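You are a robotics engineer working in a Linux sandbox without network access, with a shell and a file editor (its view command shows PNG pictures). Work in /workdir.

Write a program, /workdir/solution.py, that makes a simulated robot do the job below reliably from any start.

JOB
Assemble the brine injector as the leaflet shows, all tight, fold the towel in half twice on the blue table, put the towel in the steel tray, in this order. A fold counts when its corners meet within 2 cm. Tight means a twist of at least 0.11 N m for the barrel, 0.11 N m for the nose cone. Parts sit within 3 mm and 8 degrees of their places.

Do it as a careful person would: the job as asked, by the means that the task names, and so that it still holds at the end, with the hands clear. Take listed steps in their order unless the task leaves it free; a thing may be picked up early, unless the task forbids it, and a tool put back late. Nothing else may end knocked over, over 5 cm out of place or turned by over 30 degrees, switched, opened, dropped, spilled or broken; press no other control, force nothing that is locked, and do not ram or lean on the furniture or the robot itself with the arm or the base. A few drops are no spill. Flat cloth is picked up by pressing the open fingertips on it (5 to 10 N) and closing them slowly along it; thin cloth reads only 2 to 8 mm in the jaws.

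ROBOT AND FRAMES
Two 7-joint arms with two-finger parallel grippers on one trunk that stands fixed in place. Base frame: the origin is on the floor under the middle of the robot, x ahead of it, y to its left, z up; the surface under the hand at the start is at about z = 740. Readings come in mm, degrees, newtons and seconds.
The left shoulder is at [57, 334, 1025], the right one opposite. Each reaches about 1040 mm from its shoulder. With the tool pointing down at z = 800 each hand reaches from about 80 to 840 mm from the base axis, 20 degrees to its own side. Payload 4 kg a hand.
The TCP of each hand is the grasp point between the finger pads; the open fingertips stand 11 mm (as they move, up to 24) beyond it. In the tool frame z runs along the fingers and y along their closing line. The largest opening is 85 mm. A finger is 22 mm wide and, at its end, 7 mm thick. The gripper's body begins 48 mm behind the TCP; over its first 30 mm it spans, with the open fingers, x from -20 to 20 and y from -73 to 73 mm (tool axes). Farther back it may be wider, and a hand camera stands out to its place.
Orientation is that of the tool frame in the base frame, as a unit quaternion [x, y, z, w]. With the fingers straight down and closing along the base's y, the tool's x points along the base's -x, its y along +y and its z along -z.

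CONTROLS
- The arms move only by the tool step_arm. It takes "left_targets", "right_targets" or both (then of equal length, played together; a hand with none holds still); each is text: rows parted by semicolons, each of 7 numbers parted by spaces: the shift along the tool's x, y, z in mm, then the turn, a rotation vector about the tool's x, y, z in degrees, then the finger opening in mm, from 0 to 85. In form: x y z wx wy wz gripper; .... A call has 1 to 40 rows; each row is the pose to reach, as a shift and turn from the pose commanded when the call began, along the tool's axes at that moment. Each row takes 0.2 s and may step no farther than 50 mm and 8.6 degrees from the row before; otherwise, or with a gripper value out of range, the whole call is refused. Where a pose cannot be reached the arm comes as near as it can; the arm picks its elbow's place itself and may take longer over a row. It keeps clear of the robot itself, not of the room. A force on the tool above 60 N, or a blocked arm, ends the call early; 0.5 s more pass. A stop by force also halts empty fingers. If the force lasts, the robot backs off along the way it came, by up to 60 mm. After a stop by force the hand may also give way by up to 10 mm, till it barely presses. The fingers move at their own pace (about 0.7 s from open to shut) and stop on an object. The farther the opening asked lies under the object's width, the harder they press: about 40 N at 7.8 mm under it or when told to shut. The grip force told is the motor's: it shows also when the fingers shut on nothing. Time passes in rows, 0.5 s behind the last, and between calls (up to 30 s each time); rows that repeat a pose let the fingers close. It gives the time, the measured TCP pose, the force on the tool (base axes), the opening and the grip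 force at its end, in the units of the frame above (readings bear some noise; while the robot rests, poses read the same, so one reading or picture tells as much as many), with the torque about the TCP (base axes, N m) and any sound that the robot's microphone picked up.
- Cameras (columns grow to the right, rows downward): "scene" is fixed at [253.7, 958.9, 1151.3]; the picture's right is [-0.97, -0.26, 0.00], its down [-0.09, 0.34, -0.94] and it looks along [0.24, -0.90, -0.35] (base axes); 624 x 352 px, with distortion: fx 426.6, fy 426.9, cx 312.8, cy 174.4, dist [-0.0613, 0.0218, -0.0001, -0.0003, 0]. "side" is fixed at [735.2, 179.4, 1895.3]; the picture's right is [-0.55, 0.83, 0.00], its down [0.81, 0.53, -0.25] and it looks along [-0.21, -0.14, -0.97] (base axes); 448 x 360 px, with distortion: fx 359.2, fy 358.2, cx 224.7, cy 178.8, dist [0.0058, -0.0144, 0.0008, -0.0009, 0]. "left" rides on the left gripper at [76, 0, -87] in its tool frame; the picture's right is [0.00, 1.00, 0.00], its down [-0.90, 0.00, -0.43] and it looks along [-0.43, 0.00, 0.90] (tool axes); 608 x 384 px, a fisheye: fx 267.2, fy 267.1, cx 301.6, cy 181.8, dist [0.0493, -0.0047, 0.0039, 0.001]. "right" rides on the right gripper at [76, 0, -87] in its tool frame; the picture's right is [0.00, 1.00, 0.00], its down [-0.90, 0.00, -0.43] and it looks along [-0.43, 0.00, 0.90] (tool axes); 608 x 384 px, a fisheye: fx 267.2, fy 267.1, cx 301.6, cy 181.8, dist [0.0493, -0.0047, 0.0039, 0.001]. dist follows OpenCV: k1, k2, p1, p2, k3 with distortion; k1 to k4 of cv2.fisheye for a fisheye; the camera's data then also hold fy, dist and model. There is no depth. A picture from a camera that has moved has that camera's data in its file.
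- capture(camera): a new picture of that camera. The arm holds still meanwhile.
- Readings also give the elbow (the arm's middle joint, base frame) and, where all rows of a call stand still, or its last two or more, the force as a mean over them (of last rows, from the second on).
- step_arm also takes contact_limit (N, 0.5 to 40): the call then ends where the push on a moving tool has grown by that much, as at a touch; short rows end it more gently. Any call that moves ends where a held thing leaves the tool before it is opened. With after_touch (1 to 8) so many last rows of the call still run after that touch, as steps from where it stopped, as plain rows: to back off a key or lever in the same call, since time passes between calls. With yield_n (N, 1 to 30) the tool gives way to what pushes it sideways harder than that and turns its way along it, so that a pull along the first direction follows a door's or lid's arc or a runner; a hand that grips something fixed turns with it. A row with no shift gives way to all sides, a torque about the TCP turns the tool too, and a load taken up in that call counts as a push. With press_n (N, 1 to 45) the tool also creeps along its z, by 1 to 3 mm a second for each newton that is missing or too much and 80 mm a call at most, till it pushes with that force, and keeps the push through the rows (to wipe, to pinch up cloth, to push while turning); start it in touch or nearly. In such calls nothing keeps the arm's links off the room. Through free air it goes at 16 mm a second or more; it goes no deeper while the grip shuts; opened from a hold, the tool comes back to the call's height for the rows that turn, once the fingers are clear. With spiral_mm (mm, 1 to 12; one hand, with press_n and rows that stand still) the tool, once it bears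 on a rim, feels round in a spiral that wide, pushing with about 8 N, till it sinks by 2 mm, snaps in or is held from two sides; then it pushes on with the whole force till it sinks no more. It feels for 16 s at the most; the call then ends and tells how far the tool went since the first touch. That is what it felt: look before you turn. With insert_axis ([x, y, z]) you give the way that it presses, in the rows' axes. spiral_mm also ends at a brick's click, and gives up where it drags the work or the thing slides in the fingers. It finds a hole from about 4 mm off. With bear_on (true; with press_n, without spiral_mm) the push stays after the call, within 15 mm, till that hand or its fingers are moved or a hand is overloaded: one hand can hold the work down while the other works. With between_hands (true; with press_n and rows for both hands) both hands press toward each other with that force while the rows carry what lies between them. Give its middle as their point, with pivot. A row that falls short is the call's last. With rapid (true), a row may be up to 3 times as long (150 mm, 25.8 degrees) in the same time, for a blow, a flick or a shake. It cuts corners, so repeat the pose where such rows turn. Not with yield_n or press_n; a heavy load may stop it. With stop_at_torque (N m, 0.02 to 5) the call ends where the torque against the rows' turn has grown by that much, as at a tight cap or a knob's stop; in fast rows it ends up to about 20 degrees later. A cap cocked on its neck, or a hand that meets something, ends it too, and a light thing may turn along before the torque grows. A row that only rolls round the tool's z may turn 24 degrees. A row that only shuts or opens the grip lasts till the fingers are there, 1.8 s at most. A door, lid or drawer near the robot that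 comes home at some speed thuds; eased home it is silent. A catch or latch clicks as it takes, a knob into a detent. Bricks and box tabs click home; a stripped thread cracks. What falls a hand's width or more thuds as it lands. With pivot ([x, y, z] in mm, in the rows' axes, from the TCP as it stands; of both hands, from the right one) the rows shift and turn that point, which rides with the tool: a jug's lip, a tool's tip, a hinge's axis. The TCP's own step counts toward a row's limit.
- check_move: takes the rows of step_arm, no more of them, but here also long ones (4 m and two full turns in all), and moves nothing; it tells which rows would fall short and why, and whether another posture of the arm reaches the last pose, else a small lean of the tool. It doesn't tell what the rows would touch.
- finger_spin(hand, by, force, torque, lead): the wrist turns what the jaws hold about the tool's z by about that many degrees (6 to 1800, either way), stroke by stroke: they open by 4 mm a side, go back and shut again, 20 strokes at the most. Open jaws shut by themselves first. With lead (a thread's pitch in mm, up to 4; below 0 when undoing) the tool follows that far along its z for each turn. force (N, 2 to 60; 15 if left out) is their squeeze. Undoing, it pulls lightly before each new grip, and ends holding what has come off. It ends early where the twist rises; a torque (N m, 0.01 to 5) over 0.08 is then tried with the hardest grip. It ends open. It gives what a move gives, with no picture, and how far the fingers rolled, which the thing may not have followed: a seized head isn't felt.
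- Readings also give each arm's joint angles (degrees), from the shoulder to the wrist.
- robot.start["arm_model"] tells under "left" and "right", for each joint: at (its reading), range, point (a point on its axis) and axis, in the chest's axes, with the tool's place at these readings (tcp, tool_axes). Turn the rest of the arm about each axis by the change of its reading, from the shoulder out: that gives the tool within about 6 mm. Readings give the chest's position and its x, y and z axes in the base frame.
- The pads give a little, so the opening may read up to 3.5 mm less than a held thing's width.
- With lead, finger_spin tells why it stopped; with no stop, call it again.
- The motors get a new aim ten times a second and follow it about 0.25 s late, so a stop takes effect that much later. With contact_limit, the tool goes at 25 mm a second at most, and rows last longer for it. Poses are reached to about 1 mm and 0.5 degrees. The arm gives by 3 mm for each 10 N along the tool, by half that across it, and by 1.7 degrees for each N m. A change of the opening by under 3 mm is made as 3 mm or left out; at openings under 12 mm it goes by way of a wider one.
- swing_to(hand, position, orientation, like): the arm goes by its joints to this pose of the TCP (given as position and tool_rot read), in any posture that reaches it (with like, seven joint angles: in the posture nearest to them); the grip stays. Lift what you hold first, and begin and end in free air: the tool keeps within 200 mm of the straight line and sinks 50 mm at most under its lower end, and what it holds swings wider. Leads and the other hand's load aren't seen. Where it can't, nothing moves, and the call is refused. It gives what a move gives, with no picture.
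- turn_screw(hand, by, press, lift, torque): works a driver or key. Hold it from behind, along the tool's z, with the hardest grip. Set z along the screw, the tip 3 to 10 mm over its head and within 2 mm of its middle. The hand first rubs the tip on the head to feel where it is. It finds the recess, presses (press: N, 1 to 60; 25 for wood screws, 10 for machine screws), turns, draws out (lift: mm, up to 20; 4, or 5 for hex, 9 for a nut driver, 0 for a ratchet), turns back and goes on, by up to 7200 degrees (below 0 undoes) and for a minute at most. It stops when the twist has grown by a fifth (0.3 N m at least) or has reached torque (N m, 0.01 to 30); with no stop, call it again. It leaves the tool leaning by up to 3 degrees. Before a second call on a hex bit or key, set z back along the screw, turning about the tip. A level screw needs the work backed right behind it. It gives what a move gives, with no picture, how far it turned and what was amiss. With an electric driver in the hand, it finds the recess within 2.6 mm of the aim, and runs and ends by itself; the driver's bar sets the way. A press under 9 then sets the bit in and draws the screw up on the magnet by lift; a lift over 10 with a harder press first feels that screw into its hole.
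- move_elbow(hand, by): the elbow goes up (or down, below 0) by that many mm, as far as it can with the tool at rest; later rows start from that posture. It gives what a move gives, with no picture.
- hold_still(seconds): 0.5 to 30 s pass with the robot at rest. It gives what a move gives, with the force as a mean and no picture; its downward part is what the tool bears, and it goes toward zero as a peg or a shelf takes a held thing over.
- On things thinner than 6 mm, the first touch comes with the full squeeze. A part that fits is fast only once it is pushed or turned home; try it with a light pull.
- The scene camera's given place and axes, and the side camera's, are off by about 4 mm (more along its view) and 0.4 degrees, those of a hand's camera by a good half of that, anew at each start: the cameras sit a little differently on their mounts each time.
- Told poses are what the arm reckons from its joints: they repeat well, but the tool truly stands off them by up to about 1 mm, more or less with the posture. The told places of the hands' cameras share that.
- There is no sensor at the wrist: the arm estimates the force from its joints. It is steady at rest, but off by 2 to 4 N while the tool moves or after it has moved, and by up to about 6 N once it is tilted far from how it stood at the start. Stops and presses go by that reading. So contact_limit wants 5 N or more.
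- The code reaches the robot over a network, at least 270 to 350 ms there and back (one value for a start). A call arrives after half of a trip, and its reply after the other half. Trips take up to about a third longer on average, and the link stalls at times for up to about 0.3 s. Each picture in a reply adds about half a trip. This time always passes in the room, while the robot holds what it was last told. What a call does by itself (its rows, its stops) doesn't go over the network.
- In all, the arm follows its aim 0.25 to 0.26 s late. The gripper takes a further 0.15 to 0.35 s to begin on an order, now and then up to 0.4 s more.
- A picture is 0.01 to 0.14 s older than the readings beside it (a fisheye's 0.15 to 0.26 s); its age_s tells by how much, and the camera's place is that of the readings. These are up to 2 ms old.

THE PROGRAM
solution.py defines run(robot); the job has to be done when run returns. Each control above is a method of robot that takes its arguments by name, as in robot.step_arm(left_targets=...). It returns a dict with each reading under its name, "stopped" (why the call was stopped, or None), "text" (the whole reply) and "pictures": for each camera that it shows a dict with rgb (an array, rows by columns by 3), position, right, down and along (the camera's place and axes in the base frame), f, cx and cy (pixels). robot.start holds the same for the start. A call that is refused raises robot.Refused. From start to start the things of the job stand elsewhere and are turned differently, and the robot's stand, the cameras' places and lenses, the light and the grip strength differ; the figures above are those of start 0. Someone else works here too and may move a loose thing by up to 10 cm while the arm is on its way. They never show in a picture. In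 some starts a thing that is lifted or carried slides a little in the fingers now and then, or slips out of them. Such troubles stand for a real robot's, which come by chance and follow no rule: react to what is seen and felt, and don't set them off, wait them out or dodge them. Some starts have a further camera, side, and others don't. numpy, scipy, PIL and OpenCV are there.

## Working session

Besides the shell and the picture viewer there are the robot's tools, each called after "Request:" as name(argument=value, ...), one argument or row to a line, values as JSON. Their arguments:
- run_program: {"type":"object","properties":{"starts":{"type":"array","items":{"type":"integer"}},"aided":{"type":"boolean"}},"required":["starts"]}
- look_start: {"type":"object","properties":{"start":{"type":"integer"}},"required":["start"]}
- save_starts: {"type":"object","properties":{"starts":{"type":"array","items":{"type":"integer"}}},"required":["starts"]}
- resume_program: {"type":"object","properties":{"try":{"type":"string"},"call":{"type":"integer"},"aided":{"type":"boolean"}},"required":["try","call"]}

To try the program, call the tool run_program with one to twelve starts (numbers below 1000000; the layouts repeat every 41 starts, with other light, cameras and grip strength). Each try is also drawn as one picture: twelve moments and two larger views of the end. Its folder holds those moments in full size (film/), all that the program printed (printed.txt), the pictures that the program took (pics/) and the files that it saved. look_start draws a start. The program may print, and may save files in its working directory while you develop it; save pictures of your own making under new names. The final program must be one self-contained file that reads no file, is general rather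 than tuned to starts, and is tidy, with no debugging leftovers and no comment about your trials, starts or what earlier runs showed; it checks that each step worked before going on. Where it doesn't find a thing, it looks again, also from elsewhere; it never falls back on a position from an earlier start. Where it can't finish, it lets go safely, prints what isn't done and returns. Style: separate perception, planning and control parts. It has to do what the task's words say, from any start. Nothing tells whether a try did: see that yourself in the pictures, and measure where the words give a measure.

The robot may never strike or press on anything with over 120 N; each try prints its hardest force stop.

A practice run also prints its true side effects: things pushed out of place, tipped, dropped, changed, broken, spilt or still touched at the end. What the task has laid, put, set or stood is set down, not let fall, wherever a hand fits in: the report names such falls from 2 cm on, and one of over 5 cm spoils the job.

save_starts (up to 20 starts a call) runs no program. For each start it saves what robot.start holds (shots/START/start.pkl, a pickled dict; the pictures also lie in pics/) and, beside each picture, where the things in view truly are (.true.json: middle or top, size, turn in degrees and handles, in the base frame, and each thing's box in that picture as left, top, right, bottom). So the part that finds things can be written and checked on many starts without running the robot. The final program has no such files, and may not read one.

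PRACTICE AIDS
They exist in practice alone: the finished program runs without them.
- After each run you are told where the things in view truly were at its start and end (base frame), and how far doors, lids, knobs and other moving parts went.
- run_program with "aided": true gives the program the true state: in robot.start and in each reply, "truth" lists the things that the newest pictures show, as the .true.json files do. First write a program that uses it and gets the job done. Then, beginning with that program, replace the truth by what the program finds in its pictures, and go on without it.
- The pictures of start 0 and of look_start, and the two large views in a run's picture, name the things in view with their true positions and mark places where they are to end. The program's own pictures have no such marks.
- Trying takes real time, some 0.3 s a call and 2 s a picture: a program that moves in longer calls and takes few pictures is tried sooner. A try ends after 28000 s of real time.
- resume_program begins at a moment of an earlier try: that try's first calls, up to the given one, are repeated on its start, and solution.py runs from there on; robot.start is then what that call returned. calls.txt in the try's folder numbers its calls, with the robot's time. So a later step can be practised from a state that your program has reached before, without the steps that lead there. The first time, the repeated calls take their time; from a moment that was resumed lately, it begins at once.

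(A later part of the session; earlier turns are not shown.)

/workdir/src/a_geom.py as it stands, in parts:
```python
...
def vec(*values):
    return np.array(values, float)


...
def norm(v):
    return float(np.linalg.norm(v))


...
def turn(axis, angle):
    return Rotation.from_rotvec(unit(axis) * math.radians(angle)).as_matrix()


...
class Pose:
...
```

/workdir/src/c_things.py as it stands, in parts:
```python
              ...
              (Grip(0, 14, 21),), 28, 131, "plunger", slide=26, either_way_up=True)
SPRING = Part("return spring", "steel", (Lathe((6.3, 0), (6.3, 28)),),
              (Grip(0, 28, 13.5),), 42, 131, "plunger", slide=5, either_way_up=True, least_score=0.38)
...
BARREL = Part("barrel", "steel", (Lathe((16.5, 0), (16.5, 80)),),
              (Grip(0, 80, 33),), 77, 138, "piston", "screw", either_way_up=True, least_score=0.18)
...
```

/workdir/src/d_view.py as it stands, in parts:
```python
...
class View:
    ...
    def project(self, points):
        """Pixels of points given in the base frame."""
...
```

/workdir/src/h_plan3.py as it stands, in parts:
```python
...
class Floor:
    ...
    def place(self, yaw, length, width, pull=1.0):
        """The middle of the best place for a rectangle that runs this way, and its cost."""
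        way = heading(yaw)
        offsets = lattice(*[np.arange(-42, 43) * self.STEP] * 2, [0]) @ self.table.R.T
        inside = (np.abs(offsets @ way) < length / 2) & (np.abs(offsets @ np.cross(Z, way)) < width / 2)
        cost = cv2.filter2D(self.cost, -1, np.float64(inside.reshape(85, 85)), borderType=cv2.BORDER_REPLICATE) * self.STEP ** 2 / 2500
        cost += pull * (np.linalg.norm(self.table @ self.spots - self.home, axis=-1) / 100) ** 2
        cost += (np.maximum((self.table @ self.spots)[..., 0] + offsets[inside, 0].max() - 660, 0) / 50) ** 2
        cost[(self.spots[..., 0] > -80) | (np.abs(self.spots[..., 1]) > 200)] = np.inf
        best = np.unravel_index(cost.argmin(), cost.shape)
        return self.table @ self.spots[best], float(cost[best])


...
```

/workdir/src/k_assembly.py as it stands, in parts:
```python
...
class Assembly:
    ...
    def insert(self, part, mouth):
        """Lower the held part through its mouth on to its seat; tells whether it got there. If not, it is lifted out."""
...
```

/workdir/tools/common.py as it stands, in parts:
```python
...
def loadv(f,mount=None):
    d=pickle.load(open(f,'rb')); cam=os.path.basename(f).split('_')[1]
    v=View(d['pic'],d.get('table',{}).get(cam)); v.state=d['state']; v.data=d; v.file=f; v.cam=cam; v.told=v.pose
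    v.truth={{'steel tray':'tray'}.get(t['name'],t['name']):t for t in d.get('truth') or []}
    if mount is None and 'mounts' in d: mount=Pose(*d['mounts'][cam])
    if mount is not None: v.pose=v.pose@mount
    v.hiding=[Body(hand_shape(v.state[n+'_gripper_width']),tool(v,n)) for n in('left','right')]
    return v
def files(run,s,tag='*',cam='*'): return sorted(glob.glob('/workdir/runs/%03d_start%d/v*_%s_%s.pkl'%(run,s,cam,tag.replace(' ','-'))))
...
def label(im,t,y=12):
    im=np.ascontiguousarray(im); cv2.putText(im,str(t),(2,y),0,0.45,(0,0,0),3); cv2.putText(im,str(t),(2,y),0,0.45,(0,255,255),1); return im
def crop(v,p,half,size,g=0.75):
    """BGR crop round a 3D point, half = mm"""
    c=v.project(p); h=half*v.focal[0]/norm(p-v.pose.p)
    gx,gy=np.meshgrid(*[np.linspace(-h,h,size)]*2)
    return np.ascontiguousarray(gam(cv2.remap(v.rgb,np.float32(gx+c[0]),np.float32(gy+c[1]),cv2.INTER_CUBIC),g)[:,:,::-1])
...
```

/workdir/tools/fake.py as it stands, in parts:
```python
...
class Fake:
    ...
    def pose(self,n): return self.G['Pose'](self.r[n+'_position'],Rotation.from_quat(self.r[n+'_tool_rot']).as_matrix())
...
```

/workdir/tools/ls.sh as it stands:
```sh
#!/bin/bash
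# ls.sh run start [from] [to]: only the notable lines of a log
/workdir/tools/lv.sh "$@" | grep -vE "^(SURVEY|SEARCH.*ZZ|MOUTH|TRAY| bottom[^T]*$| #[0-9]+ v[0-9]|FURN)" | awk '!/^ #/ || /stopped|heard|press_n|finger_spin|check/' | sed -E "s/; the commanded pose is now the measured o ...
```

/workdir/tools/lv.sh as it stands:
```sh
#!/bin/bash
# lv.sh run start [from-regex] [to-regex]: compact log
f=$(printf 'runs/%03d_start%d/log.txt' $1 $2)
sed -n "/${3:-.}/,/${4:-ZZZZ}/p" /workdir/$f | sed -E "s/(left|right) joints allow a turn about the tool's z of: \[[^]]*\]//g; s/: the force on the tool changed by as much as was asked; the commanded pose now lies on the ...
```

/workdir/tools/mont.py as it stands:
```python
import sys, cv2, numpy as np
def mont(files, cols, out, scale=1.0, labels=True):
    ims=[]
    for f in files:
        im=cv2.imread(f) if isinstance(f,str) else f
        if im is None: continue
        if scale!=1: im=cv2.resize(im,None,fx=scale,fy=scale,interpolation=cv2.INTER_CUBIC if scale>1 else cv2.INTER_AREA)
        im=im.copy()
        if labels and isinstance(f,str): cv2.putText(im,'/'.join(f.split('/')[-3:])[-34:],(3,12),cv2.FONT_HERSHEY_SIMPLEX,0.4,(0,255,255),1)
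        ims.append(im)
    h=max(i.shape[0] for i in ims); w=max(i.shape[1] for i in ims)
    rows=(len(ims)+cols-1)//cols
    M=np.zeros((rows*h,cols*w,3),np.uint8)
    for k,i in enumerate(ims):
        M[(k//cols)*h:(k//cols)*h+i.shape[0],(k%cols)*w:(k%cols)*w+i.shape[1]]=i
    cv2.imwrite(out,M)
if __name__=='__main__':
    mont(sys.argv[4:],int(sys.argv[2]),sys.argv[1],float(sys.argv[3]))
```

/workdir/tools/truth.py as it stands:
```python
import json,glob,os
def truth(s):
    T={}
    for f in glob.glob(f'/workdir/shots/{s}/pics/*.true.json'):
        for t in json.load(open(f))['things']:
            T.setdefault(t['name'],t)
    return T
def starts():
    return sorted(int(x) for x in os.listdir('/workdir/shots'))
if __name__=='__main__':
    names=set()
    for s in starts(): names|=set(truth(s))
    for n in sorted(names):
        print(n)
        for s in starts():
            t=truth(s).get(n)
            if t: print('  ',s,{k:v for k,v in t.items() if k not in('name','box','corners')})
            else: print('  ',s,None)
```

```bash
cd /workdir; W=190 tools/ls.sh 10 9 "===== " | grep -v "^TAKEN\|check\|^ bottom\|REFUSED" | sed -E "s/ change \[([^]]*)\] \[[^]]*\]/ ch[\1]/; s/ costs/ c/; s/return spring/spring/; s/ F\[[^]]*\]//" | cut -c1-160 | head -75
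```

```text
===== plunger seat t=39
STEP left plunger seat (120, 12) hold [ 0.7 -1.2 113.2] c [0.3 0.1 0. ] open 21.0 21.0
SEEN plunger [780. 336.2 809.6] [-0. -0. 1.] scores 0.50 0.51 truth [779, 337, 809] t0 y-88
HELD plunger [730.5 170.4 892.9] [ 0. -0. 1.] sup 0.66 ch[ 0.8 0.5 -0.4] off [ 0.4 -0.6 -8.5] truth [729, 171, 893] t0 y-91
INSERT False [730.5 169.8 89.2]
HELD plunger [729.7 171.5 894. ] [-0. -0. 1.] sup 0.63 ch[ 1.4 -0.7 -1.4] off [ 0.7 -1.7 -9.6] truth [730, 170, 893] t0 y-91
 #56 t=145.4 l [731. 170.1 876.9] w8.1 cl6.1 rows 15 q0 @6 TOUCH 
 #57 t=162.9 l [729.2 171.2 875.7] w8.1 {'press_n': 8, 'spiral_mm': 3.5} rows 2 q2 the left tool went since the first touch: [-1.5, 2, -1.4] 
INSERT False [727.8 170.3 86.2]
HELD plunger [732. 167.6 891.4] [-0. 0. 1.] sup 0.52 ch[-3.5 0. 1.8] off [-2.5 4.5 -7. ] truth [731, 168, 892] t3 y-91
HELD plunger [730.3 170.1 893.9] [-0. -0. 1.] sup 0.66 ch[0.6 0.2 0.2] off [ 0.3 -0.5 -9.4] truth [729, 170, 894] t0 y-91
 #71 t=187.9 l [730.9 170. 877.5] w8.1 cl6.1 rows 14 q0 @7 TOUCH 
 #72 t=205.4 l [730.8 169.9 875.1] w8.1 {'press_n': 8, 'spiral_mm': 3.5} rows 2 q2 the left tool went since the first touch: [-0.1, -0.3, -2.3] 
INSERT False [729.6 170.5 86.6]
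HELD plunger [729.5 173.6 891.3] [ 0. -0. 1.] sup 0.41 ch[3.7 0.4 1.1] off [ 2.6 -6.3 -6.9] truth [729, 173, 893] t4 y-90
HELD plunger [730. 168.6 892.5] [0. 0. 1.] sup 0.45 ch[-0.3 -0.4 0.8] off [ 1. 1.6 -8.1] truth [729, 169, 896] t1 y-90
 #86 t=240.0 l [730.1 169.2 876.7] w8.1 cl6.1 rows 12 q0 @8 TOUCH 
 #87 t=254.0 l [727.4 163.6 867.3] w8.1 {'press_n': 8, 'spiral_mm': 3.5} rows 2 q9 the left tool went since the first touch: [-2.7, -5.4, -9.2] @2: it sank and 
INSERT True [736.1 162.4 11.8]
SEATED plunger [731.1 169.4 13. ] rise -1.0 sup 0.53 truth [730, 169, 811] t0 y-90
===== dose collar seat t=258
STEP left dose collar seat (0, 12) hold [-4.3 0. 31. ] c [1.5 0.1 0.4] open 34.0 34.0
SEEN dose collar [617.5 217.6 747.5] [-0. -0. 1.] scores 0.84 0.38 truth [617, 218, 747] t0 y164
HUNT dose collar [616.6 217.9 747.5] truth [617, 218, 747] t0 y164
SEARCH dose collar [616.9 217.7 747. ] 0.85 truth [617, 218, 747] t0 y164
STEP left dose collar seat (0, 12) hold [-4.3 0. 31. ] c [1.5 0.1 0.4] open 34.0 34.0
SEEN dose collar [617.8 218.1 747.4] [-0. -0. 1.] scores 0.89 0.46 truth [617, 218, 747] t0 y164
HELD dose collar [731.2 168.2 890.2] [-0. 0.1 1. ] sup 0.71 ch[-2.5 -0.3 -0.7] off [ -0.2 3.9 -11.7] truth [731, 170, 888] t1 y24
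HELD dose collar [731. 172.6 887. ] [-0. 0. 1.] sup 0.85 ch[1.1 0.1 0.3] off [ 0.1 -3.1 -7.4] truth [730, 173, 885] t4 y24
HELD dose collar [730.1 168.5 889.2] [-0. 0. 1.] sup 0.82 ch[-0.8 -0.1 -0.7] off [ 1. 1.9 -10. ] truth [730, 170, 887] t4 y24
 #128 t=325.0 l [731.8 175.3 903.6] w19.7 cl6.0 rows 8 q1 @8 TOUCH 
 #129 t=334.4 l [731.4 173.6 823.8] w19.7 {'press_n': 8, 'spiral_mm': 3.5} rows 2 q11 the left tool went since the first touch: [-1.2, -1.4, -79.8] 
INSERT True [731.4 168.6 54.1]
SEATED dose collar [731.2 169.9 30.4] rise 1.1 sup 0.63 truth [731, 171, 775] t0 y28
===== spring seat t=338
STEP left spring seat (0, 12) hold [-2.6 0. 40.4] c [0.6 0.2 2.1] open 26.5 26.5
SEEN spring [839.7 386.4 754.6] [-0.1 -0.1 1. ] scores 0.66 0.58 truth [837, 386, 754] t0 y62
STEP left spring seat (0, 12) hold [-2.6 0. 40.4] c [0.6 0. 2.1] open 26.5 26.5
SEEN spring [840.1 386.3 754.6] [-0.1 -0. 1. ] scores 0.71 0.68 truth [837, 386, 754] t0 y62
 #154 t=389.4 l [503.6 477.8 780.4] w12.7 cl6.0 rows 8 q0 @8 TOUCH 
PRINT At the spring: swing_to was refused: it found no way there; nothing moved
STEP left spring seat (0, -12) hold [ 2.6 0. 40.4] c [0.6 0. 2.1] open 26.5 26.5
SEEN spring [502.8 479.8 754. ] [0. 0. 1.] scores 0.59 0.57 truth [502, 479, 754] t0 y128
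HELD spring [730.8 176.3 897.5] [ 0. -0.5 0.9] sup 0.41 ch[-5.2 -0.3 -3.9] off [ 0.5 -15. -12.8] truth [730, 169, 895] t0 y115
 #177 t=436.3 l [501.4 489.4 776.9] w12.7 cl6.0 rows 8 q1 @8 TOUCH 
PRINT At the spring: the return spring has slid too far in the fingers
STEP left spring seat (0, -12) hold [ 2.6 0. 40.4] c [0.6 0. 2.1] open 26.5 26.5
SEEN spring [502.2 482.8 746.3] [ 0. 1. -0.] scores 0.52 0.53 truth [501, 481, 746] t90 y-179
STEP left spring aside (0, 24) hold [-15.6 0. 31.8] c [2.4 2. 3.7] open 26.5 26.5
SEEN spring [501.3 483.1 753.3] [0. 0.8 0.6] scores 0.61 0.65 truth [501, 481, 746] t90 y-179
STEP left spring seat (0, 12) hold [-2.6 0. 40.4] c [0.6 0.1 2.1] open 26.5 26.5
SEEN spring [501.8 482.3 751.7] [-0. 0.8 0.6] scores 0.56 0.60 truth [501, 481, 746] t90 y-179
HELD spring [731.3 168.9 896.2] [-0. 0. 1.] sup 0.38 ch[-0.6 0.1 0.1] off [ -0.2 1.5 -10.1] truth [731, 166, 891] t37 y-59
 #207 t=493.2 l [731.4 173.8 917.2] w12.7 cl6.0 rows 10 q0 @7 TOUCH 
 #208 t=510.7 l [730.5 173.2 916.8] w12.7 {'press_n': 8, 'spiral_mm': 3.5} rows 2 q1 the left tool went since the first touch: [-1.4, -0.2, -0.1] 
INSERT False [730.2 169.6 136.7]
HELD spring [731.1 171.2 896.2] [ 0. -0. 1.] sup 0.35 ch[ 1. 0.1 -0.7] off [-0.9 -1.8 -9.4] truth [730, 167, 891] t38 y-59
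 #217 t=523.6 l [730. 171.3 917.1] w12.7 cl6.0 rows 10 q1 @7 TOUCH 
 #218 t=541.0 l [730.7 171.4 916.7] w12.7 {'press_n': 8, 'spiral_mm': 3.5} rows 2 q1 the left tool went since the first touch: [-0.1, 0.2, -0.2] 
INSERT False [730.6 169.6 137.2]
HELD spring [730.6 168.5 898.4] [ 0. -0. 1.] sup 0.44 ch[-0.3 -0. -0.7] off [ 0.5 1.7 -12.5] truth [730, 165, 892] t38 y-59
 #227 t=556.0 l [732.4 172.3 917.2] w12.7 cl6.0 rows 12 q0 @8 TOUCH 
 #228 t=573.5 l [731.6 172.5 916.9] w12.7 {'press_n': 8, 'spiral_mm': 3.5} rows 2 q0 the left tool went since the first touch: [-0.4, 0.4, -0.1] 
INSERT False [731.6 170.5 137.8]
HELD spring [730.4 169.9 894.9] [-0. 0. 1.] sup 0.41 ch[-0.2 -0.4 1.9] off [ 0.2 -0.2 -7.8] truth [730, 167, 890] t38 y-59
 #237 t=586.4 l [732.2 172.5 917.3] w12.7 cl6.0 rows 8 q0 @7 TOUCH 
 #238 t=603.8 l [730.8 172. 916.8] w12.7 {'press_n': 8, 'spiral_mm': 3.5} rows 2 q1 the left tool went since the first touch: [-0.9, -0.1, -0.2] 
INSERT False [730.4 170.1 136.2]
 #243 t=618.6 l [502.7 478.5 779. ] w13.2 cl6.0 rows 9 q1 @9 TOUCH 
PRINT At the spring: the return spring does not go on
STEP left spring seat (0, -12) hold [ 2.6 0. 40.4] c [0.6 0. 2.1] open 26.5 26.5
SEEN spring [502.2 480.6 754.4] [0. 0.1 1. ] scores 0.51 0.46 truth [501, 481, 746] t90 y-164
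PRINT At the spring: the hand got no hold of the return spring
STEP left spring seat (0, -12) hold [ 2.6 0. 40.4] c [0.6 0. 2.1] open 26.5 26.5
SEEN spring [501.5 480.6 748.9] [-0.1 1. 0.2] scores 0.42 0.46 truth [501, 481, 746] t90 y-164
```

```bash
cd /workdir; for s in 10 14; do W=190 tools/ls.sh 10 $s "===== " | grep -v "^TAKEN\|check\|^ bottom\|REFUSED\|^INSERT True\|^SPIN\|^STEP.* seat" | awk '!/^SEEN|^HELD|^SEATED/ || /spring|guard|nozzle/' | sed -E "s/ change \[([^]]*)\] \[[^]]*\]/ ch[\1]/; s/ costs/ c/; s/return spring/spring/; s/\{'by[^}]*\}//; s/\{'press_n[^}]*\}/SPIRAL/; s/the left tool went since the first touch//" | cut -c1-140 | head -60; done
```

```text
===== needle guard aside t=39
STEP left needle guard aside (0, 90) hold [-22.6 0. 44.5] c [2.4 1.8 2.4] open 27.0 27.0
SEEN needle guard [657.4 186.6 760. ] [-0.1 1. 0. ] scores 0.92 0.93 truth [657, 187, 759] t90 y95
STEP left needle guard aside (0, -90) hold [22.6 0. 7. ] c [2.4 3.8 2.4] open 27.0 27.0
SEEN needle guard [657.2 186.5 760.4] [ 0.1 -1. 0. ] scores 0.90 0.90 truth [657, 187, 759] t90 y95
STEP left needle guard aside (0, -90) hold [22.6 0. 44.5] c [2.4 2. 2.4] open 27.0 27.0
SEEN needle guard [656.9 186.7 760.7] [-0.1 1. -0. ] scores 0.85 0.81 truth [657, 187, 759] t90 y95
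STEP left needle guard aside (0, 90) hold [-22.6 0. 7. ] c [2.4 3.1 2.4] open 27.0 27.0
SEEN needle guard [656.8 186.8 760.5] [-0.1 1. -0. ] scores 0.87 0.85 truth [657, 187, 759] t90 y95
 #44 t=126.8 l [659.3 166.8 789.3] F[1.1 1. 0.1] w0.0 rows 1 q0 @1: the held thing left the tool 
PRINT At the needle guard: the hand got no hold of the needle guard
STEP left needle guard aside (0, -90) hold [22.6 0. 7. ] c [2.4 3.1 2.4] open 27.0 27.0
SEEN needle guard [653.7 185.5 758.7] [-0.1 1. 0. ] scores 0.91 0.96 truth [654, 186, 759] t89 y-174
STEP left needle guard aside (0, 90) hold [-22.6 0. 12.9] c [2.3 5. 2.4] open 27.0 27.0
SEEN needle guard [653.7 186. 758.7] [-0.1 1. 0. ] scores 0.88 0.86 truth [654, 186, 759] t89 y-174
 #64 t=184.8 l [473.3 474.8 770.3] F[ 0.4 0. -0.2] w12.8 cl6.0 rows 8 q0 @8 TOUCH 
===== plunger seat t=189
 #87 t=231.8 l [680. 170.3 876.1] F[ 3. -0.4 -0.1] w8.0 cl6.1 rows 15 q0 @7 TOUCH 
 #88 t=249.2 l [680.3 170. 874.3] F[ 1.7 -1. 7.1] w8.0 SPIRAL rows 2 q3 : [0.3, -0.1, -1.7] 
INSERT False [680.2 171. 84.1]
 #102 t=276.9 l [678.9 170.6 863.6] F[ 1.8 -0.5 2.7] w8.0 cl6.1 rows 13 q1 @13 TOUCH 
===== dose collar seat t=282
STEP left dose collar aside (0, -90) hold [20.9 0. 3.5] c [ 2.6 2. 30. ] open 34.0 34.0
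 #120 t=317.8 l [564.9 466.1 772.6] F[0.2 2.5 1.5] w19.2 cl6.0 rows 8 q0 @8 TOUCH 
STEP left dose collar aside (0, -70) hold [19.7 0. 21.2] c [2.8 0.5 4.7] open 34.0 34.0
===== spring seat t=407
SEEN spring [719.3 454.2 753.3] [-0. 0.1 1. ] scores 0.49 0.37 truth [720, 455, 754] t0 y75
HUNT spring [719.8 455.7 754. ] truth [720, 455, 754] t0 y75
SEARCH spring [719.4 455.6 754.3] 0.64 truth [720, 455, 754] t0 y75
SEEN spring [720. 454.6 754. ] [-0. 0. 1.] scores 0.51 0.45 truth [720, 455, 754] t0 y75
HELD spring [679.5 170.9 892.7] [ 0. -0. 1.] sup 0.45 ch[-0.3 0.4 -0. ] off [-0.3 0.1 -7.9] truth [680, 170, 893] t1 y-77
SEATED spring [679. 171. 43.7] rise 1.9 sup 0.53 truth [679, 171, 796] t0 y-70
===== winged cap seat t=466
 #220 t=509.3 l [680.7 169.7 835.4] F[ 0.6 -0.5 2.5] w36.0 cl6.1 rows 12 q1 @12 TOUCH 
===== piston seat t=514
 #243 t=549.5 l [680.3 169.9 888.6] F[0.8 0.1 1. ] w25.7 cl6.1 rows 12 q1 @11 TOUCH 
 #245 t=555.1 l [682.2 169.5 886.1] F[-2.2 0.4 24.1] w25.7 cl28 rows 11 q0 heard: snap 
PRINT The piston was pressed with 38 N, but no click was heard
PRESSED clicks 0 [682.8 168.4 105.8]
===== barrel seat t=563
 #270 t=604.5 l [674.7 181.6 888. ] F[ 0. -2.6 3.7] w32.5 cl6.1 rows 12 q1 @10 TOUCH 
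 #277 finger_spin t=680.1 l [679.9 168. 892.8] F[2.2 0. 0.2] w48.8  q5 fingers rolled: 720.0 strokes: 5 
 #278 finger_spin t=702.8 l [679.7 168.4 893.2] F[ 1.4 -0.2 0.5] w49.1  q160 fingers rolled: 2.0 strokes: 2 stopped: the twist at the wris
===== nose cone seat t=705
 #303 t=743.8 l [677.1 175.8 911.8] F[ 0.9 -0.8 0.7] w40.8 cl6.1 rows 12 q1 @10 TOUCH 
 #312 finger_spin t=832.5 l [679.5 168.6 904.3] F[ 0.1 -0.3 -0.4] w60.9  q6 fingers rolled: 720.0 strokes: 5 
TIMEUP
PRINT time up
===== wide nozzle aside t=38
STEP left barrel aside (0, 35) hold [-12.4 0. 85.5] c [1.3 8. 1. ] open 39.0 46.0
 #38 t=101.0 l [411.6 509.8 772.6] F[-1.1 -1.1 -0.4] w32.8 cl6.0 rows 9 q0 @6 TOUCH 
STEP left wide nozzle push () hold [-25.1 15.6 40.3] c [0. 6. 6.] open 0.0 0.0
SEEN wide nozzle [571.7 169.3 759. ] [ 0.7 -0.7 -0. ] scores 0.61 0.49 truth [571, 170, 759] t90 y-46
STEP left wide nozzle aside (0, -90) hold [22.6 0. 3. ] c [2.7 3.5 6.6] open 28.0 28.0
SEEN wide nozzle [543. 179.6 759.1] [-0.7 0.7 0. ] scores 0.19 0.18 truth [548, 169, 760] t90 y-153
HUNT wide nozzle [530.2 170. 758.9] truth [548, 169, 760] t90 y-153
SEARCH wide nozzle [550. 168.7 759.1] 0.78 truth [548, 169, 760] t90 y-153
STEP left wide nozzle push () hold [-18.6 24.8 29.4] c [0. 5.8 5.8] open 0.0 0.0
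SEEN wide nozzle [549.5 167.7 759.1] [ 0.4 -0.9 -0. ] scores 0.84 0.79 truth [548, 169, 760] t90 y-153
 #72 t=200.3 l [555.4 171.6 785.6] F[2.3 1.2 1. ] w0.0 cl12 rows 12 q5 @12 TOUCH 
STEP left wide nozzle aside (0, -90) hold [22.6 0. 3. ] c [2.7 4.9 6.6] open 28.0 28.0
SEEN wide nozzle [536.7 181.5 753.6] [ 0. 0.1 -1. ] scores 0.32 0.35 truth [540, 171, 760] t90 y-161
HUNT wide nozzle [525. 168.7 759.1] truth [540, 171, 760] t90 y-161
SEARCH wide nozzle [542.2 170.8 759. ] 0.64 truth [540, 171, 760] t90 y-161
STEP left wide nozzle aside (0, -90) hold [22.6 0. 33. ] c [6.4 6.2 6.6] open 20.0 20.0
SEEN wide nozzle [541.3 170.1 759.7] [ 0.3 -0.9 0. ] scores 0.74 0.71 truth [540, 171, 760] t90 y-161
 #99 t=260.6 l [596.4 490.1 769.5] F[-0.2 0. 0.8] w6.8 cl6.0 rows 8 q0 @8 TOUCH 
===== plunger seat t=265
 #121 t=304.3 l [582.1 170. 876.1] F[0.4 0.2 1.6] w8.0 cl6.1 rows 12 q0 @5 TOUCH 
 #122 t=315.6 l [583. 168.2 864. ] F[0.1 0. 1.4] w8.0 SPIRAL rows 2 q2 : [0.9, -2, -12.1] @2: it sank and bears again, or is
===== dose collar seat t=320
===== spring seat t=362
SEEN spring [511.8 454. 752.9] [-0. 0. 1.] scores 0.56 0.61 truth [510, 453, 754] t0 y-161
HELD spring [581.8 170.5 899.2] [0. 0. 1.] sup 0.50 ch[-1.4 0.3 -6.2] off [ 0.2 0.4 -13.8] truth [581, 170, 895] t1 y-113
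HELD spring [582.3 168.9 887.9] [-0.1 0.2 1. ] sup 0.47 ch[-1.2 0.3 5.5] off [-1.2 4.6 -3.5] truth [581, 171, 889] t0 y-97
HELD spring [582.1 170.5 892.4] [0. 0. 1.] sup 0.48 ch[ 0.2 -1. 1.1] off [-0.5 -1.5 -6.7] truth [581, 170, 894] t11 y67
 #183 t=419.8 l [581.4 168. 911.6] F[-0.7 0.3 1. ] w13.2 cl6.0 rows 8 q0 @8 TOUCH 
 #184 t=437.2 l [581.2 168.1 911.2] F[0. 1.1 7.2] w13.2 SPIRAL rows 2 q0 : [-0.2, 0.3, -0.2] 
INSERT False [580.7 170.2 135.1]
HELD spring [581.4 170.1 893.8] [-0. 0. 1.] sup 0.38 ch[ 0.6 -0. -0.5] off [-0.3 -0.4 -8.6] truth [581, 170, 895] t11 y67
 #193 t=451.8 l [581.6 168.8 911.1] F[0.9 0.8 1.8] w13.2 cl6.0 rows 8 q1 @8 TOUCH 
 #194 t=464.7 l [582.5 165.9 902. ] F[ 0.2 2.2 -0.1] w13.2 SPIRAL rows 2 q1 : [0.4, -2.9, -9] @2: it sank and bears again, o
 #195 t=466.1 l [583.4 165.5 901.7] F[-0.1 1.3 -0.4] w12.8 cl7.5 rows 17 q0 @3 TOUCH 
 #196 t=475.1 l [581.9 168. 823.6] F[-1.5 -0.1 4.7] w12.8 SPIRAL rows 2 q10 : [-2.2, 2, -77.2] 
SEATED spring [581.7 169.5 42.8] rise 0.6 sup 0.48 truth [581, 169, 796] t0 y69
===== winged cap seat t=479
 #225 t=535.6 l [581.2 167.3 835.9] F[-0.4 0. 0.8] w36.0 cl6.1 rows 12 q0 @10 TOUCH 
===== piston seat t=540
 #248 t=579.9 l [427.6 180.2 768.5] F[-0.5 -0.7 1.2] w25.6 cl6.0 rows 8 q1 @8 TOUCH 
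PRINT At the piston: swing_to was refused: it found no way there; nothing moved
 #273 t=627.8 l [580.9 169.3 898.4] F[0.2 0. 2.4] w25.6 cl6.0 rows 9 q0 @9 TOUCH 
 #274 t=630.4 l [581.7 168.8 890. ] F[-0.8 0. 1.3] w25.6 SPIRAL rows 2 q1 : [0.3, 0, -8.4] @2: it sank and bears again, or i
 #276 t=635.8 l [583.1 168.5 883.5] F[-5.3 1.9 23.8] w25.2 cl28 rows 11 q1 heard: snap 
PRINT The piston was pressed with 38 N, but no click was heard
PRESSED clicks 0 [586.9 168. 98.7]
===== barrel seat t=644
 #308 t=702.8 l [587.9 177.4 900.7] F[-0.7 0. 0.6] w32.4 cl6.1 rows 12 q0 @12 TOUCH 
 #317 finger_spin t=786.5 l [581.4 171.3 893.9] F[-1.5 -0.6 -0.1] w50.4  q12 fingers rolled: 720.0 strokes: 5 
 #318 finger_spin t=847.0 l [581.7 170.9 892.1] F[0. 0.7 0.5] w50.4  q1 fingers rolled: 720.0 strokes: 5 
TIMEUP
PRINT time up
```

```bash
cd /workdir; for s in 1 10 14; do tools/lv.sh 10 $s "===== barrel seat" "finger_spin" | grep "^INSERT\|^HELD\|^SEEN" | cut -c1-210; done; tools/lv.sh 10 9 "#42 " "#57" | grep "bottom\|MOUTH" | tr '\n' ' '; cat > tmp/q11.py <<'E'
import sys; sys.path.insert(0,'/workdir/tools')
from common import *
ims=[]
for s in (9,0):
  for f in files(10,s,'plunger align')[:2]+files(10,s,'plunger done')[:2]:
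    v=loadv(f); st=Pose(*v.data['things']['stand'])
    ims.append(label(crop(v,st@vec(0,0,25),52,330,0.9),os.path.basename(f)[:18]))
cv2.imwrite('tmp/a.png',np.vstack([np.hstack(ims[:4]),np.hstack(ims[4:])]))
E
rm -f tmp/a.png; python tmp/q11.py
```

```text
SEEN barrel [432.7 418.3 757.7] [0.8 0.6 0. ] scores 0.52 0.42 truth [433.0, 419.0, 756.0] t90 y34 z[740.0, 773.0]
HELD barrel [581.5 170.1 927.4] [0. 0. 1.] sup 0.52 change [1.5 0.4 0.6] [-0. -1.4 0.1] off [-0.4 1. -8.9] known [0.73, 0.65, 0.33, 0.36] cpu 1.9 truth [582.0, 170.0, 927.0] t1 y-144 z[886.0, 967.0]
INSERT True [580.8 169.1 79.6]
SEEN barrel [476.5 359.6 766.4] [ 0.9 0.4 -0. ] scores 0.51 0.44 truth [477.0, 359.0, 767.0] t90 y-65 z[744.0, 789.0]
HELD barrel [680.3 171.3 925.3] [ 0. -0. 1.] sup 0.52 change [-0.5 0.3 -0.5] [-0.1 -0.3 -0.3] off [-0.8 -1.3 -7.4] known [0.74, 0.66, 0.09, 0.25] cpu 2.2 truth [681.0, 171.0, 925.0] t0 y147 z[885.0, 966.0]
INSERT True [679.3 170.3 79.1]
SEEN barrel [408.6 467.5 757.3] [0. 1. 0.] scores 0.43 0.52 truth [408.0, 466.0, 757.0] t90 y-180 z[734.0, 779.0]
HELD barrel [581.1 169.4 924.2] [-0. -0. 1.] sup 0.68 change [-0.1 0.4 2.2] [-0.3 1.2 0.3] off [-0.9 0. -5.7] known [0.76, 0.7, 0.42, 0.79] cpu 0.2 truth [580.0, 169.0, 924.0] t178 y15 z[883.0, 964.0]
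INSERT True [580.5 169.8 76.8]
 bottom [730. 169.4 86.3]   bottom [729.9 170.4 80.5]   bottom [731.7 170.1 21.7]   bottom [731.5 170.4 12.6]   bottom [731.4 170.7 93.5]  MOUTH [730.6 170. 825. ]  bottom [729.5 170. 91.3]   bottom [730.5 170. 86.9]   bottom [731. 170.4 80.6]   bottom [730.5 169.6 25. ]   bottom [730.8 169.6 24.9] TOUCH 
```

View /workdir/tmp/a.png

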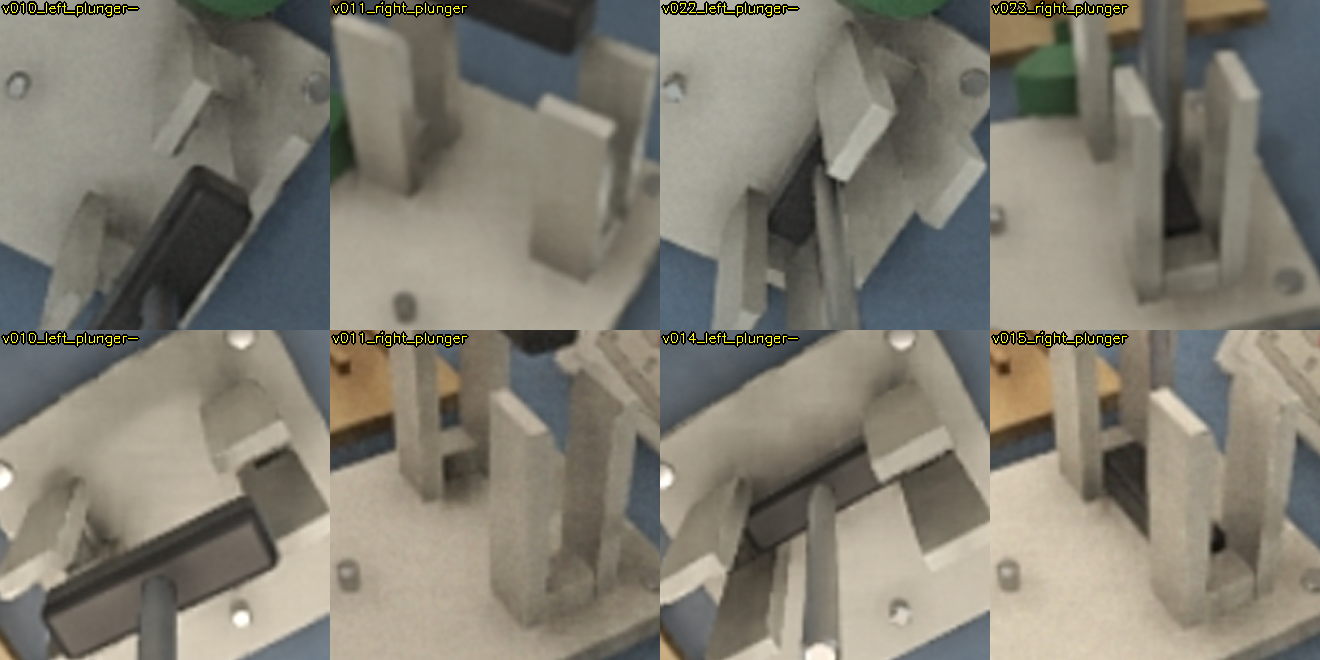

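```bash
cd /workdir; cat > tmp/q12.py <<'E'
import sys; sys.path.insert(0,'/workdir/tools')
from common import *
ims=[]
for s in (1,10,14):
  fs=files(10,s,'barrel look')[-2:]+files(10,s,'barrel align')[:2]
  for f in fs:
    v=loadv(f); t=v.truth['barrel']; c=np.array(t['centre']); R=turn(Z,t['yaw'])@turn(Y,t['tilt'])
    im=crop(v,c,56,330,0.9); h=56*v.focal[0]/norm(c-v.pose.p); q=(v.project(c+R[:,2]*50)-v.project(c)+h)*329/(2*h)
    cv2.putText(im,'+z',tuple(np.clip(q.astype(int),10,310).tolist()),0,0.6,(0,255,0),2)
    ims.append(label(im,'%d %s t%d y%d'%(s,os.path.basename(f)[:10],t['tilt'],t['yaw'])))
cv2.imwrite('tmp/a.png',np.vstack([np.hstack(ims[i:i+4]) for i in (0,4,8)]))
E
rm -f tmp/a.png; python tmp/q12.py; python - <<'E'
import json,glob
print([t for t in json.load(open(glob.glob('/workdir/shots/1/pics/*left.true.json')[0])) if t['name']=='barrel'] if isinstance(json.load(open(glob.glob('/workdir/shots/1/pics/*left.true.json')[0])),list) else 'dict')
E
```

```text
dict
```

View /workdir/tmp/a.png

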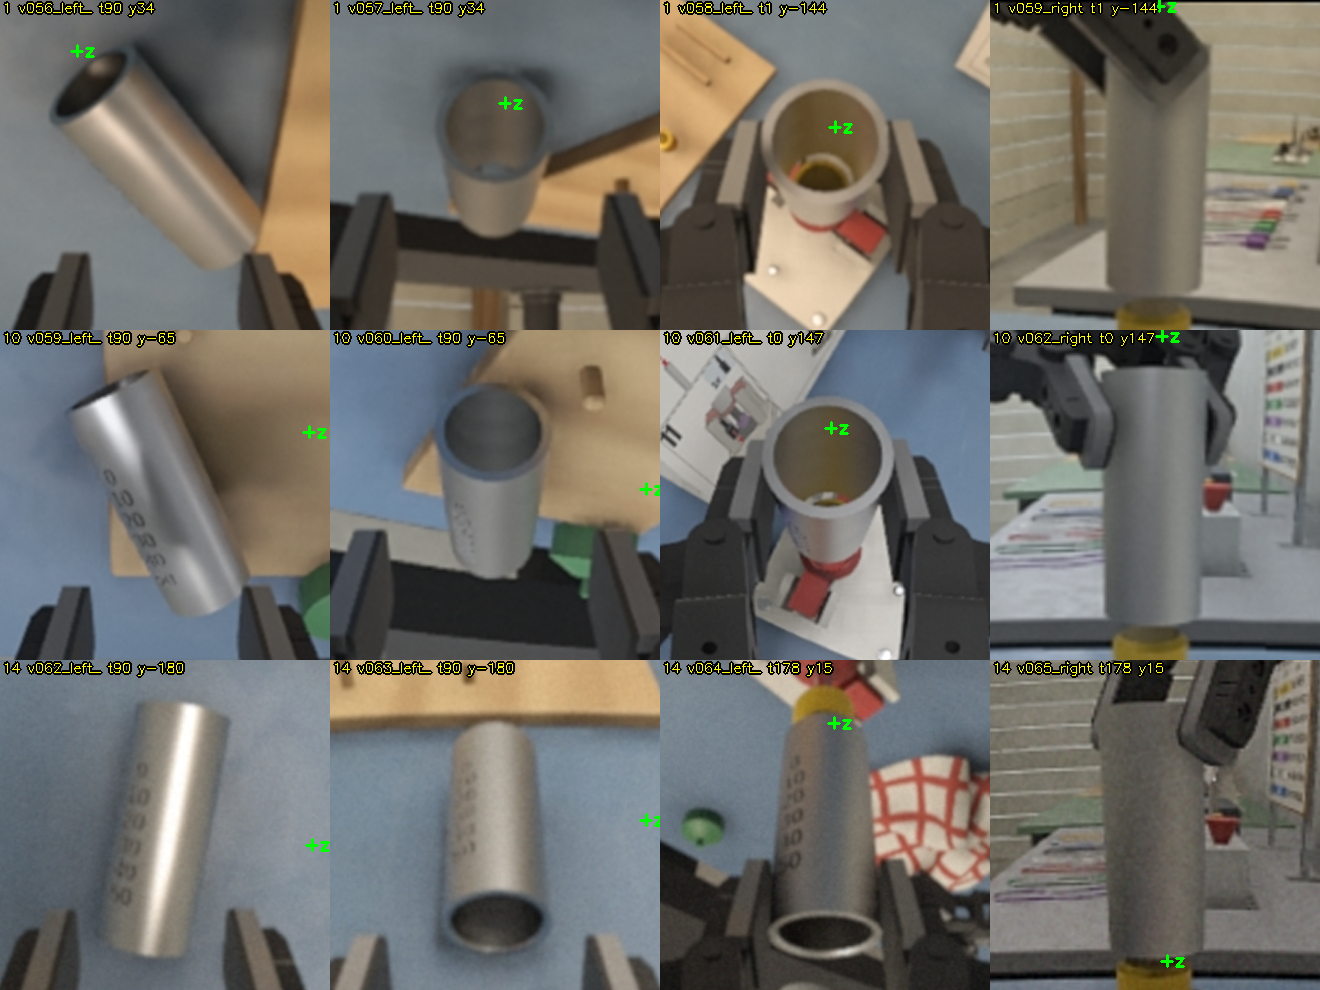

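```bash
cd /workdir
for s in 2 5 7; do echo "== $s"; tools/lv.sh 10 $s | grep "^LOOK\|^PLAN\|^DRAW\|^PRINT\|^LIKE\|stopped" | sed -E "s/ own \[.*\]\] / /; s/\{.*//; s/np.float64//g; s/\.0([],])/\1/g; s/ corners / c/; s/ top [0-9.]+//" | awk '/^DRAW 2|^DRAW 3|^LIKE/{printf "%s ", $0; next} {print}' | sed -E "s/DRAW . True //g; s/LIKE (0\.[0-9][0-9])[0-9]*/L\1/" | cut -c1-190; done
```

```text
== 2
LOOK t=27 folds 0 area 0.33 rect 215 174 0.62 c[(0.88, 4), (0.75, 4)] hems [90, 88] mids 0 open 0.27 gaps [98, 111, 120, 146, 173, 243] 
PLAN 0.3s optcost 37.6 span 0 drop 385 way 90 [('right', 2.2, [608, -116, 766], 14)]
L0.74 [2.3] [2.3] [2.3]
LOOK t=62 folds 0 area 0.73 rect 357 192 0.36 c[(0.83, 2)] hems [88, 142, 154, 207] mids 1 open 0.63 gaps [160, 179, 216, 230, 331, 386] 
PLAN 1.6s optcost 27.0 span 152 drop 281 way 90 [('left', 2.3, [438, 143, 766], 14), ('right', 3.7, [365, -0, 767], 26)]
L0.93 [2.3, 2] [2.3, 2] [2.3, 2]
LOOK t=113 folds 0 area 0.78 rect 269 268 0.92 c[(0.84, 2)] hems [267, 331] mids 2 open 0.69 gaps [166, 186, 231, 249, 274, 306] 
PLAN 3.4s optcost 26.7 span 221 drop 264 way -120 [('left', 1.4, [345, -199, 766], 14), ('right', 6.2, [572, -182, 766], 14)]
L0.98 [2.3, 2.3] [2.3, 2.3] [2.3, 2.3]
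LOOK t=162 folds 0 area 0.79 rect 276 276 0.54 c[(0.93, 1)] hems [258, 331] mids 2 open 0.74 gaps [234, 243, 258, 322, 340, 393] 
PLAN 0.4s optcost 20.6 span 252 drop 262 way 90 [('left', 2.2, [588, -53, 766], 14), ('right', 1.4, [350, 81, 766], 14)]
L0.70 [2.3, 2.3] [2.3, 2.3] [2.3, 2.3]
LOOK t=203 folds 0 area 0.89 rect 305 267 0.94 c[] hems [286, 190] mids 0 open 0.79 gaps [231, 239, 299, 310, 345, 420] 
PLAN 1.3s optcost 28.4 span 236 drop 262 way -120 [('left', 1.1, [356, -187, 764], 0), ('right', 5.8, [594, -196, 766], 14)]
PRINT At the towel: swing_to was refused: it found no way there; nothing moved
LOOK t=220 folds 0 area 0.89 rect 304 267 0.87 c[] hems [255, 183] mids 0 open 0.79 gaps [231, 239, 299, 310, 345, 420] 
PLAN 2.8s optcost 34.2 span 204 drop 266 way -120 [('left', 0.6, [391, -190, 764], 0), ('right', 3.9, [601, -197, 764], 0)]
L0.94 [2.3, 2.3] [2.3, 2.3] [2.3, 2.3]
LOOK t=262 folds 0 area 0.72 rect 283 250 0.64 c[] hems [229] mids 0 open 0.66 gaps [201, 237, 256, 302, 341, 395] 
PLAN 3.1s optcost 45.9 span 0 drop 385 way 90 [('right', 1.4, [584, -67, 766], 14)]
L0.90 [2.9] [2.9] [2.9]
LOOK t=314 folds 0 area 0.39 rect 266 139 0.98 c[(0.83, 1)] hems [127, 258] mids 1 open 0.36 gaps [231, 255, 257, 260, 347, 358] 
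PLAN 1.7s optcost 27.3 span 195 drop 268 way 90 [('right', 1.7, [435, -76, 766], 14), ('left', 4.3, [425, 124, 766], 14)]
L0.86 PRINT time up
== 5
LOOK t=27 folds 0 area 0.36 rect 200 179 0.88 c[(0.86, 4)] hems [117, 190] mids 1 open 0.3 gaps [91, 97, 114, 129, 188, 219] 
PLAN 0.8s optcost 24.9 span 133 drop 288 way 180 [('left', 3.4, [389, -92, 767], 26), ('right', 3.4, [386, -234, 766], 14)]
L0.75 [2.1, 2.9] [2.1, 2.9] [2.1, 2.9]
LOOK t=67 folds 0 area 0.82 rect 258 13 0.31 c[(0.94, 5), (0.89, 9)] hems [204, 204, 93, 123] mids 1 open 0.66 gaps [187, 197, 264, 269, 282, 374] 
PLAN 0.2s optcost 16.0 span 252 drop 262 way 0 [('right', 0.3, [528, -222, 764], 0), ('left', 1.1, [484, -58, 764], 0)]
L0.96 [2.3, 2.3] [2.3, 2.3] [2.3, 2.3]
LOOK t=104 folds 0 area 1.02 rect 323 286 0.87 c[(0.83, 1)] hems [100, 84, 226, 262, 339] mids 2 open 0.86 gaps [269, 273, 304, 349, 418, 429] 
PLAN 0.8s optcost 18.5 span 252 drop 262 way 180 [('left', 0.7, [348, 9, 764], 0), ('right', 4.4, [342, -272, 766], 14)]
L0.95 [2.3, 2.1] [2.3, 2.1] [2.3, 2.1]
LOOK t=138 folds 0 area 1.01 rect 333 293 0.82 c[(0.7, 32)] hems [277, 346, 222, 175] mids 2 open 0.86 gaps [256, 280, 301, 345, 387, 448] 
PLAN 6.2s optcost 28.0 span 177 drop 273 way 90 [('left', 1.6, [477, 18, 764], 0), ('right', 0.3, [297, -8, 764], 0)]
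L0.86 [2.1, 1.6] [2.1, 1.3] [2.1, 1.3]
LOOK t=189 folds 0 area 0.96 rect 299 294 0.85 c[(0.88, 2), (0.71, 2)] hems [291, 279, 286] mids 3 open 0.8 gaps [257, 269, 294, 324, 389, 418] 
PLAN 0.9s optcost 20.1 span 225 drop 263 way 0 [('right', 0.3, [522, -250, 764], 0), ('left', 0.6, [522, -18, 764], 0)]
L0.93 [2.3, 3.6] [2.3, 3.6] [2.3, 3.6]
LOOK t=234 folds 0 area 0.97 rect 298 290 0.83 c[(0.9, 2)] hems [271, 166, 301] mids 2 open 0.82 gaps [264, 265, 278, 341, 395, 414] 
PLAN 1.2s optcost 19.8 span 246 drop 262 way 180 [('left', 0.6, [341, -35, 764], 0), ('right', 4.4, [342, -283, 766], 14)]
L0.93  #86 t=249.1 l [339.2 -34. 799.8] F[-0.9 0.8 -0.9] w0.0 r [ 341.6 -282.7 804.7] F[-1.5 -2.6 -1.2] w2.1 rows 5 q8 stopped in row 5 (left hand): the held thing left the tool; the command
DRAW 2 False [0, 2.1] LOOK t=258 folds 0 area 0.99 rect 305 292 0.86 c[(0.77, 2)] hems [270, 289, 243] mids 1 open 0.84 gaps [268, 270, 280, 338, 404, 411] 
PLAN 0.2s optcost 19.1 span 238 drop 262 way 0 [('right', 0.3, [559, -262, 764], 0), ('left', 0.5, [556, -16, 764], 0)]
L0.94 [2.3, 2.9] [2.3, 2.9] [2.3, 2.9]
LOOK t=296 folds 0 area 0.99 rect 317 289 0.83 c[(0.86, 2), (0.74, 2)] hems [286, 244, 307] mids 3 open 0.84 gaps [255, 258, 285, 333, 393, 403] 
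PLAN 0.3s optcost 1.4 span 252 drop 130 way -90 [('left', 0.7, [327, -138, 764], 0), ('right', 0.7, [565, -125, 764], 0)]
L0.95 [2.3, 2.1] [2.3, 2.1] [2.3, 2.1]
LOOK t=334 folds 1 area 0.54 rect 297 169 0.97 c[(0.92, 114)] hems [286, 141] mids 1 open 0.46 gaps [7, 27, 274, 277, 288, 291] 
PLAN 0.8s optcost 22.8 span 237 drop 262 way 0 [('right', 4, [294, -200, 764], 0), ('left', 1.1, [538, -198, 764], 0)]
PRINT time up
== 7
LOOK t=32 folds 0 area 0.37 rect 206 177 0.68 c[] hems [81, 109] mids 0 open 0.31 gaps [121, 125, 140, 144, 147, 244] 
PLAN 0.2s optcost 46.9 span 0 drop 385 way 90 [('left', 0.9, [508, 85, 764], 0)]
L0.80 [2.2] [2.2] [2.2]
LOOK t=68 folds 0 area 0.68 rect 281 12 0.23 c[] hems [229] mids 0 open 0.54 gaps [50, 135, 164, 189, 233, 351] 
PLAN 3.4s optcost 37.7 span 173 drop 274 way 150 [('left', 7.3, [403, -47, 767], 26), ('right', 4.4, [559, 61, 764], 0)]
L0.87  #37 t=127.5 l [403.3 -45.8 802. ] F[-0.5 -0.1 0.8] w0.0 r [558. 60.5 798.3] F[-0.4 -0.2 0.3] w2.2 rows 5 q4 stopped in row 4 (left hand): the held thing left the tool; the commanded p
DRAW 2 False [0, 2.2] LOOK t=166 folds 0 area 0.68 rect 311 6 0.19 c[] hems [192] mids 0 open 0.55 gaps [53, 135, 153, 194, 228, 347] 
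PLAN 2.9s optcost 40.5 span 0 drop 385 way -90 [('left', 4, [401, -57, 766], 14)]
L0.96 [3] [3] [3]
LOOK t=207 folds 0 area 0.84 rect 368 13 0.33 c[] hems [96] mids 0 open 0.66 gaps [102, 105, 137, 203, 233, 337] 
PLAN 0.1s optcost 47.2 span 0 drop 385 way 90 [('left', 1.1, [585, 160, 764], 0)]
L0.86 [2.2] [1.9] [1.9]
LOOK t=246 folds 0 area 0.57 rect 319 205 0.59 c[] hems [93, 160] mids 0 open 0.45 gaps [13, 94, 173, 177, 247, 248] 
PLAN 0.3s optcost 44.8 span 0 drop 385 way 90 [('left', 2.1, [446, -1, 764], 0)]
L0.94 [3] [1.9] [1.9]
LOOK t=284 folds 0 area 0.50 rect 299 148 0.74 c[] hems [82] mids 0 open 0.38 gaps [47, 60, 171, 202, 218, 255] 
PLAN 0.3s optcost 44.8 span 0 drop 385 way -90 [('left', 3.8, [495, -2, 766], 14)]
L0.90 [1.9] [1.9] [1.9]
LOOK t=326 folds 0 area 0.50 rect 217 167 0.30 c[] hems [189, 157] mids 0 open 0.41 gaps [88, 151, 223, 238, 257, 399] 
PLAN 1.7s optcost 38.0 span 147 drop 282 way 120 [('left', 2.1, [425, 43, 764], 0), ('right', 2.1, [467, -109, 766], 14)]
L0.94 PRINT time up
```

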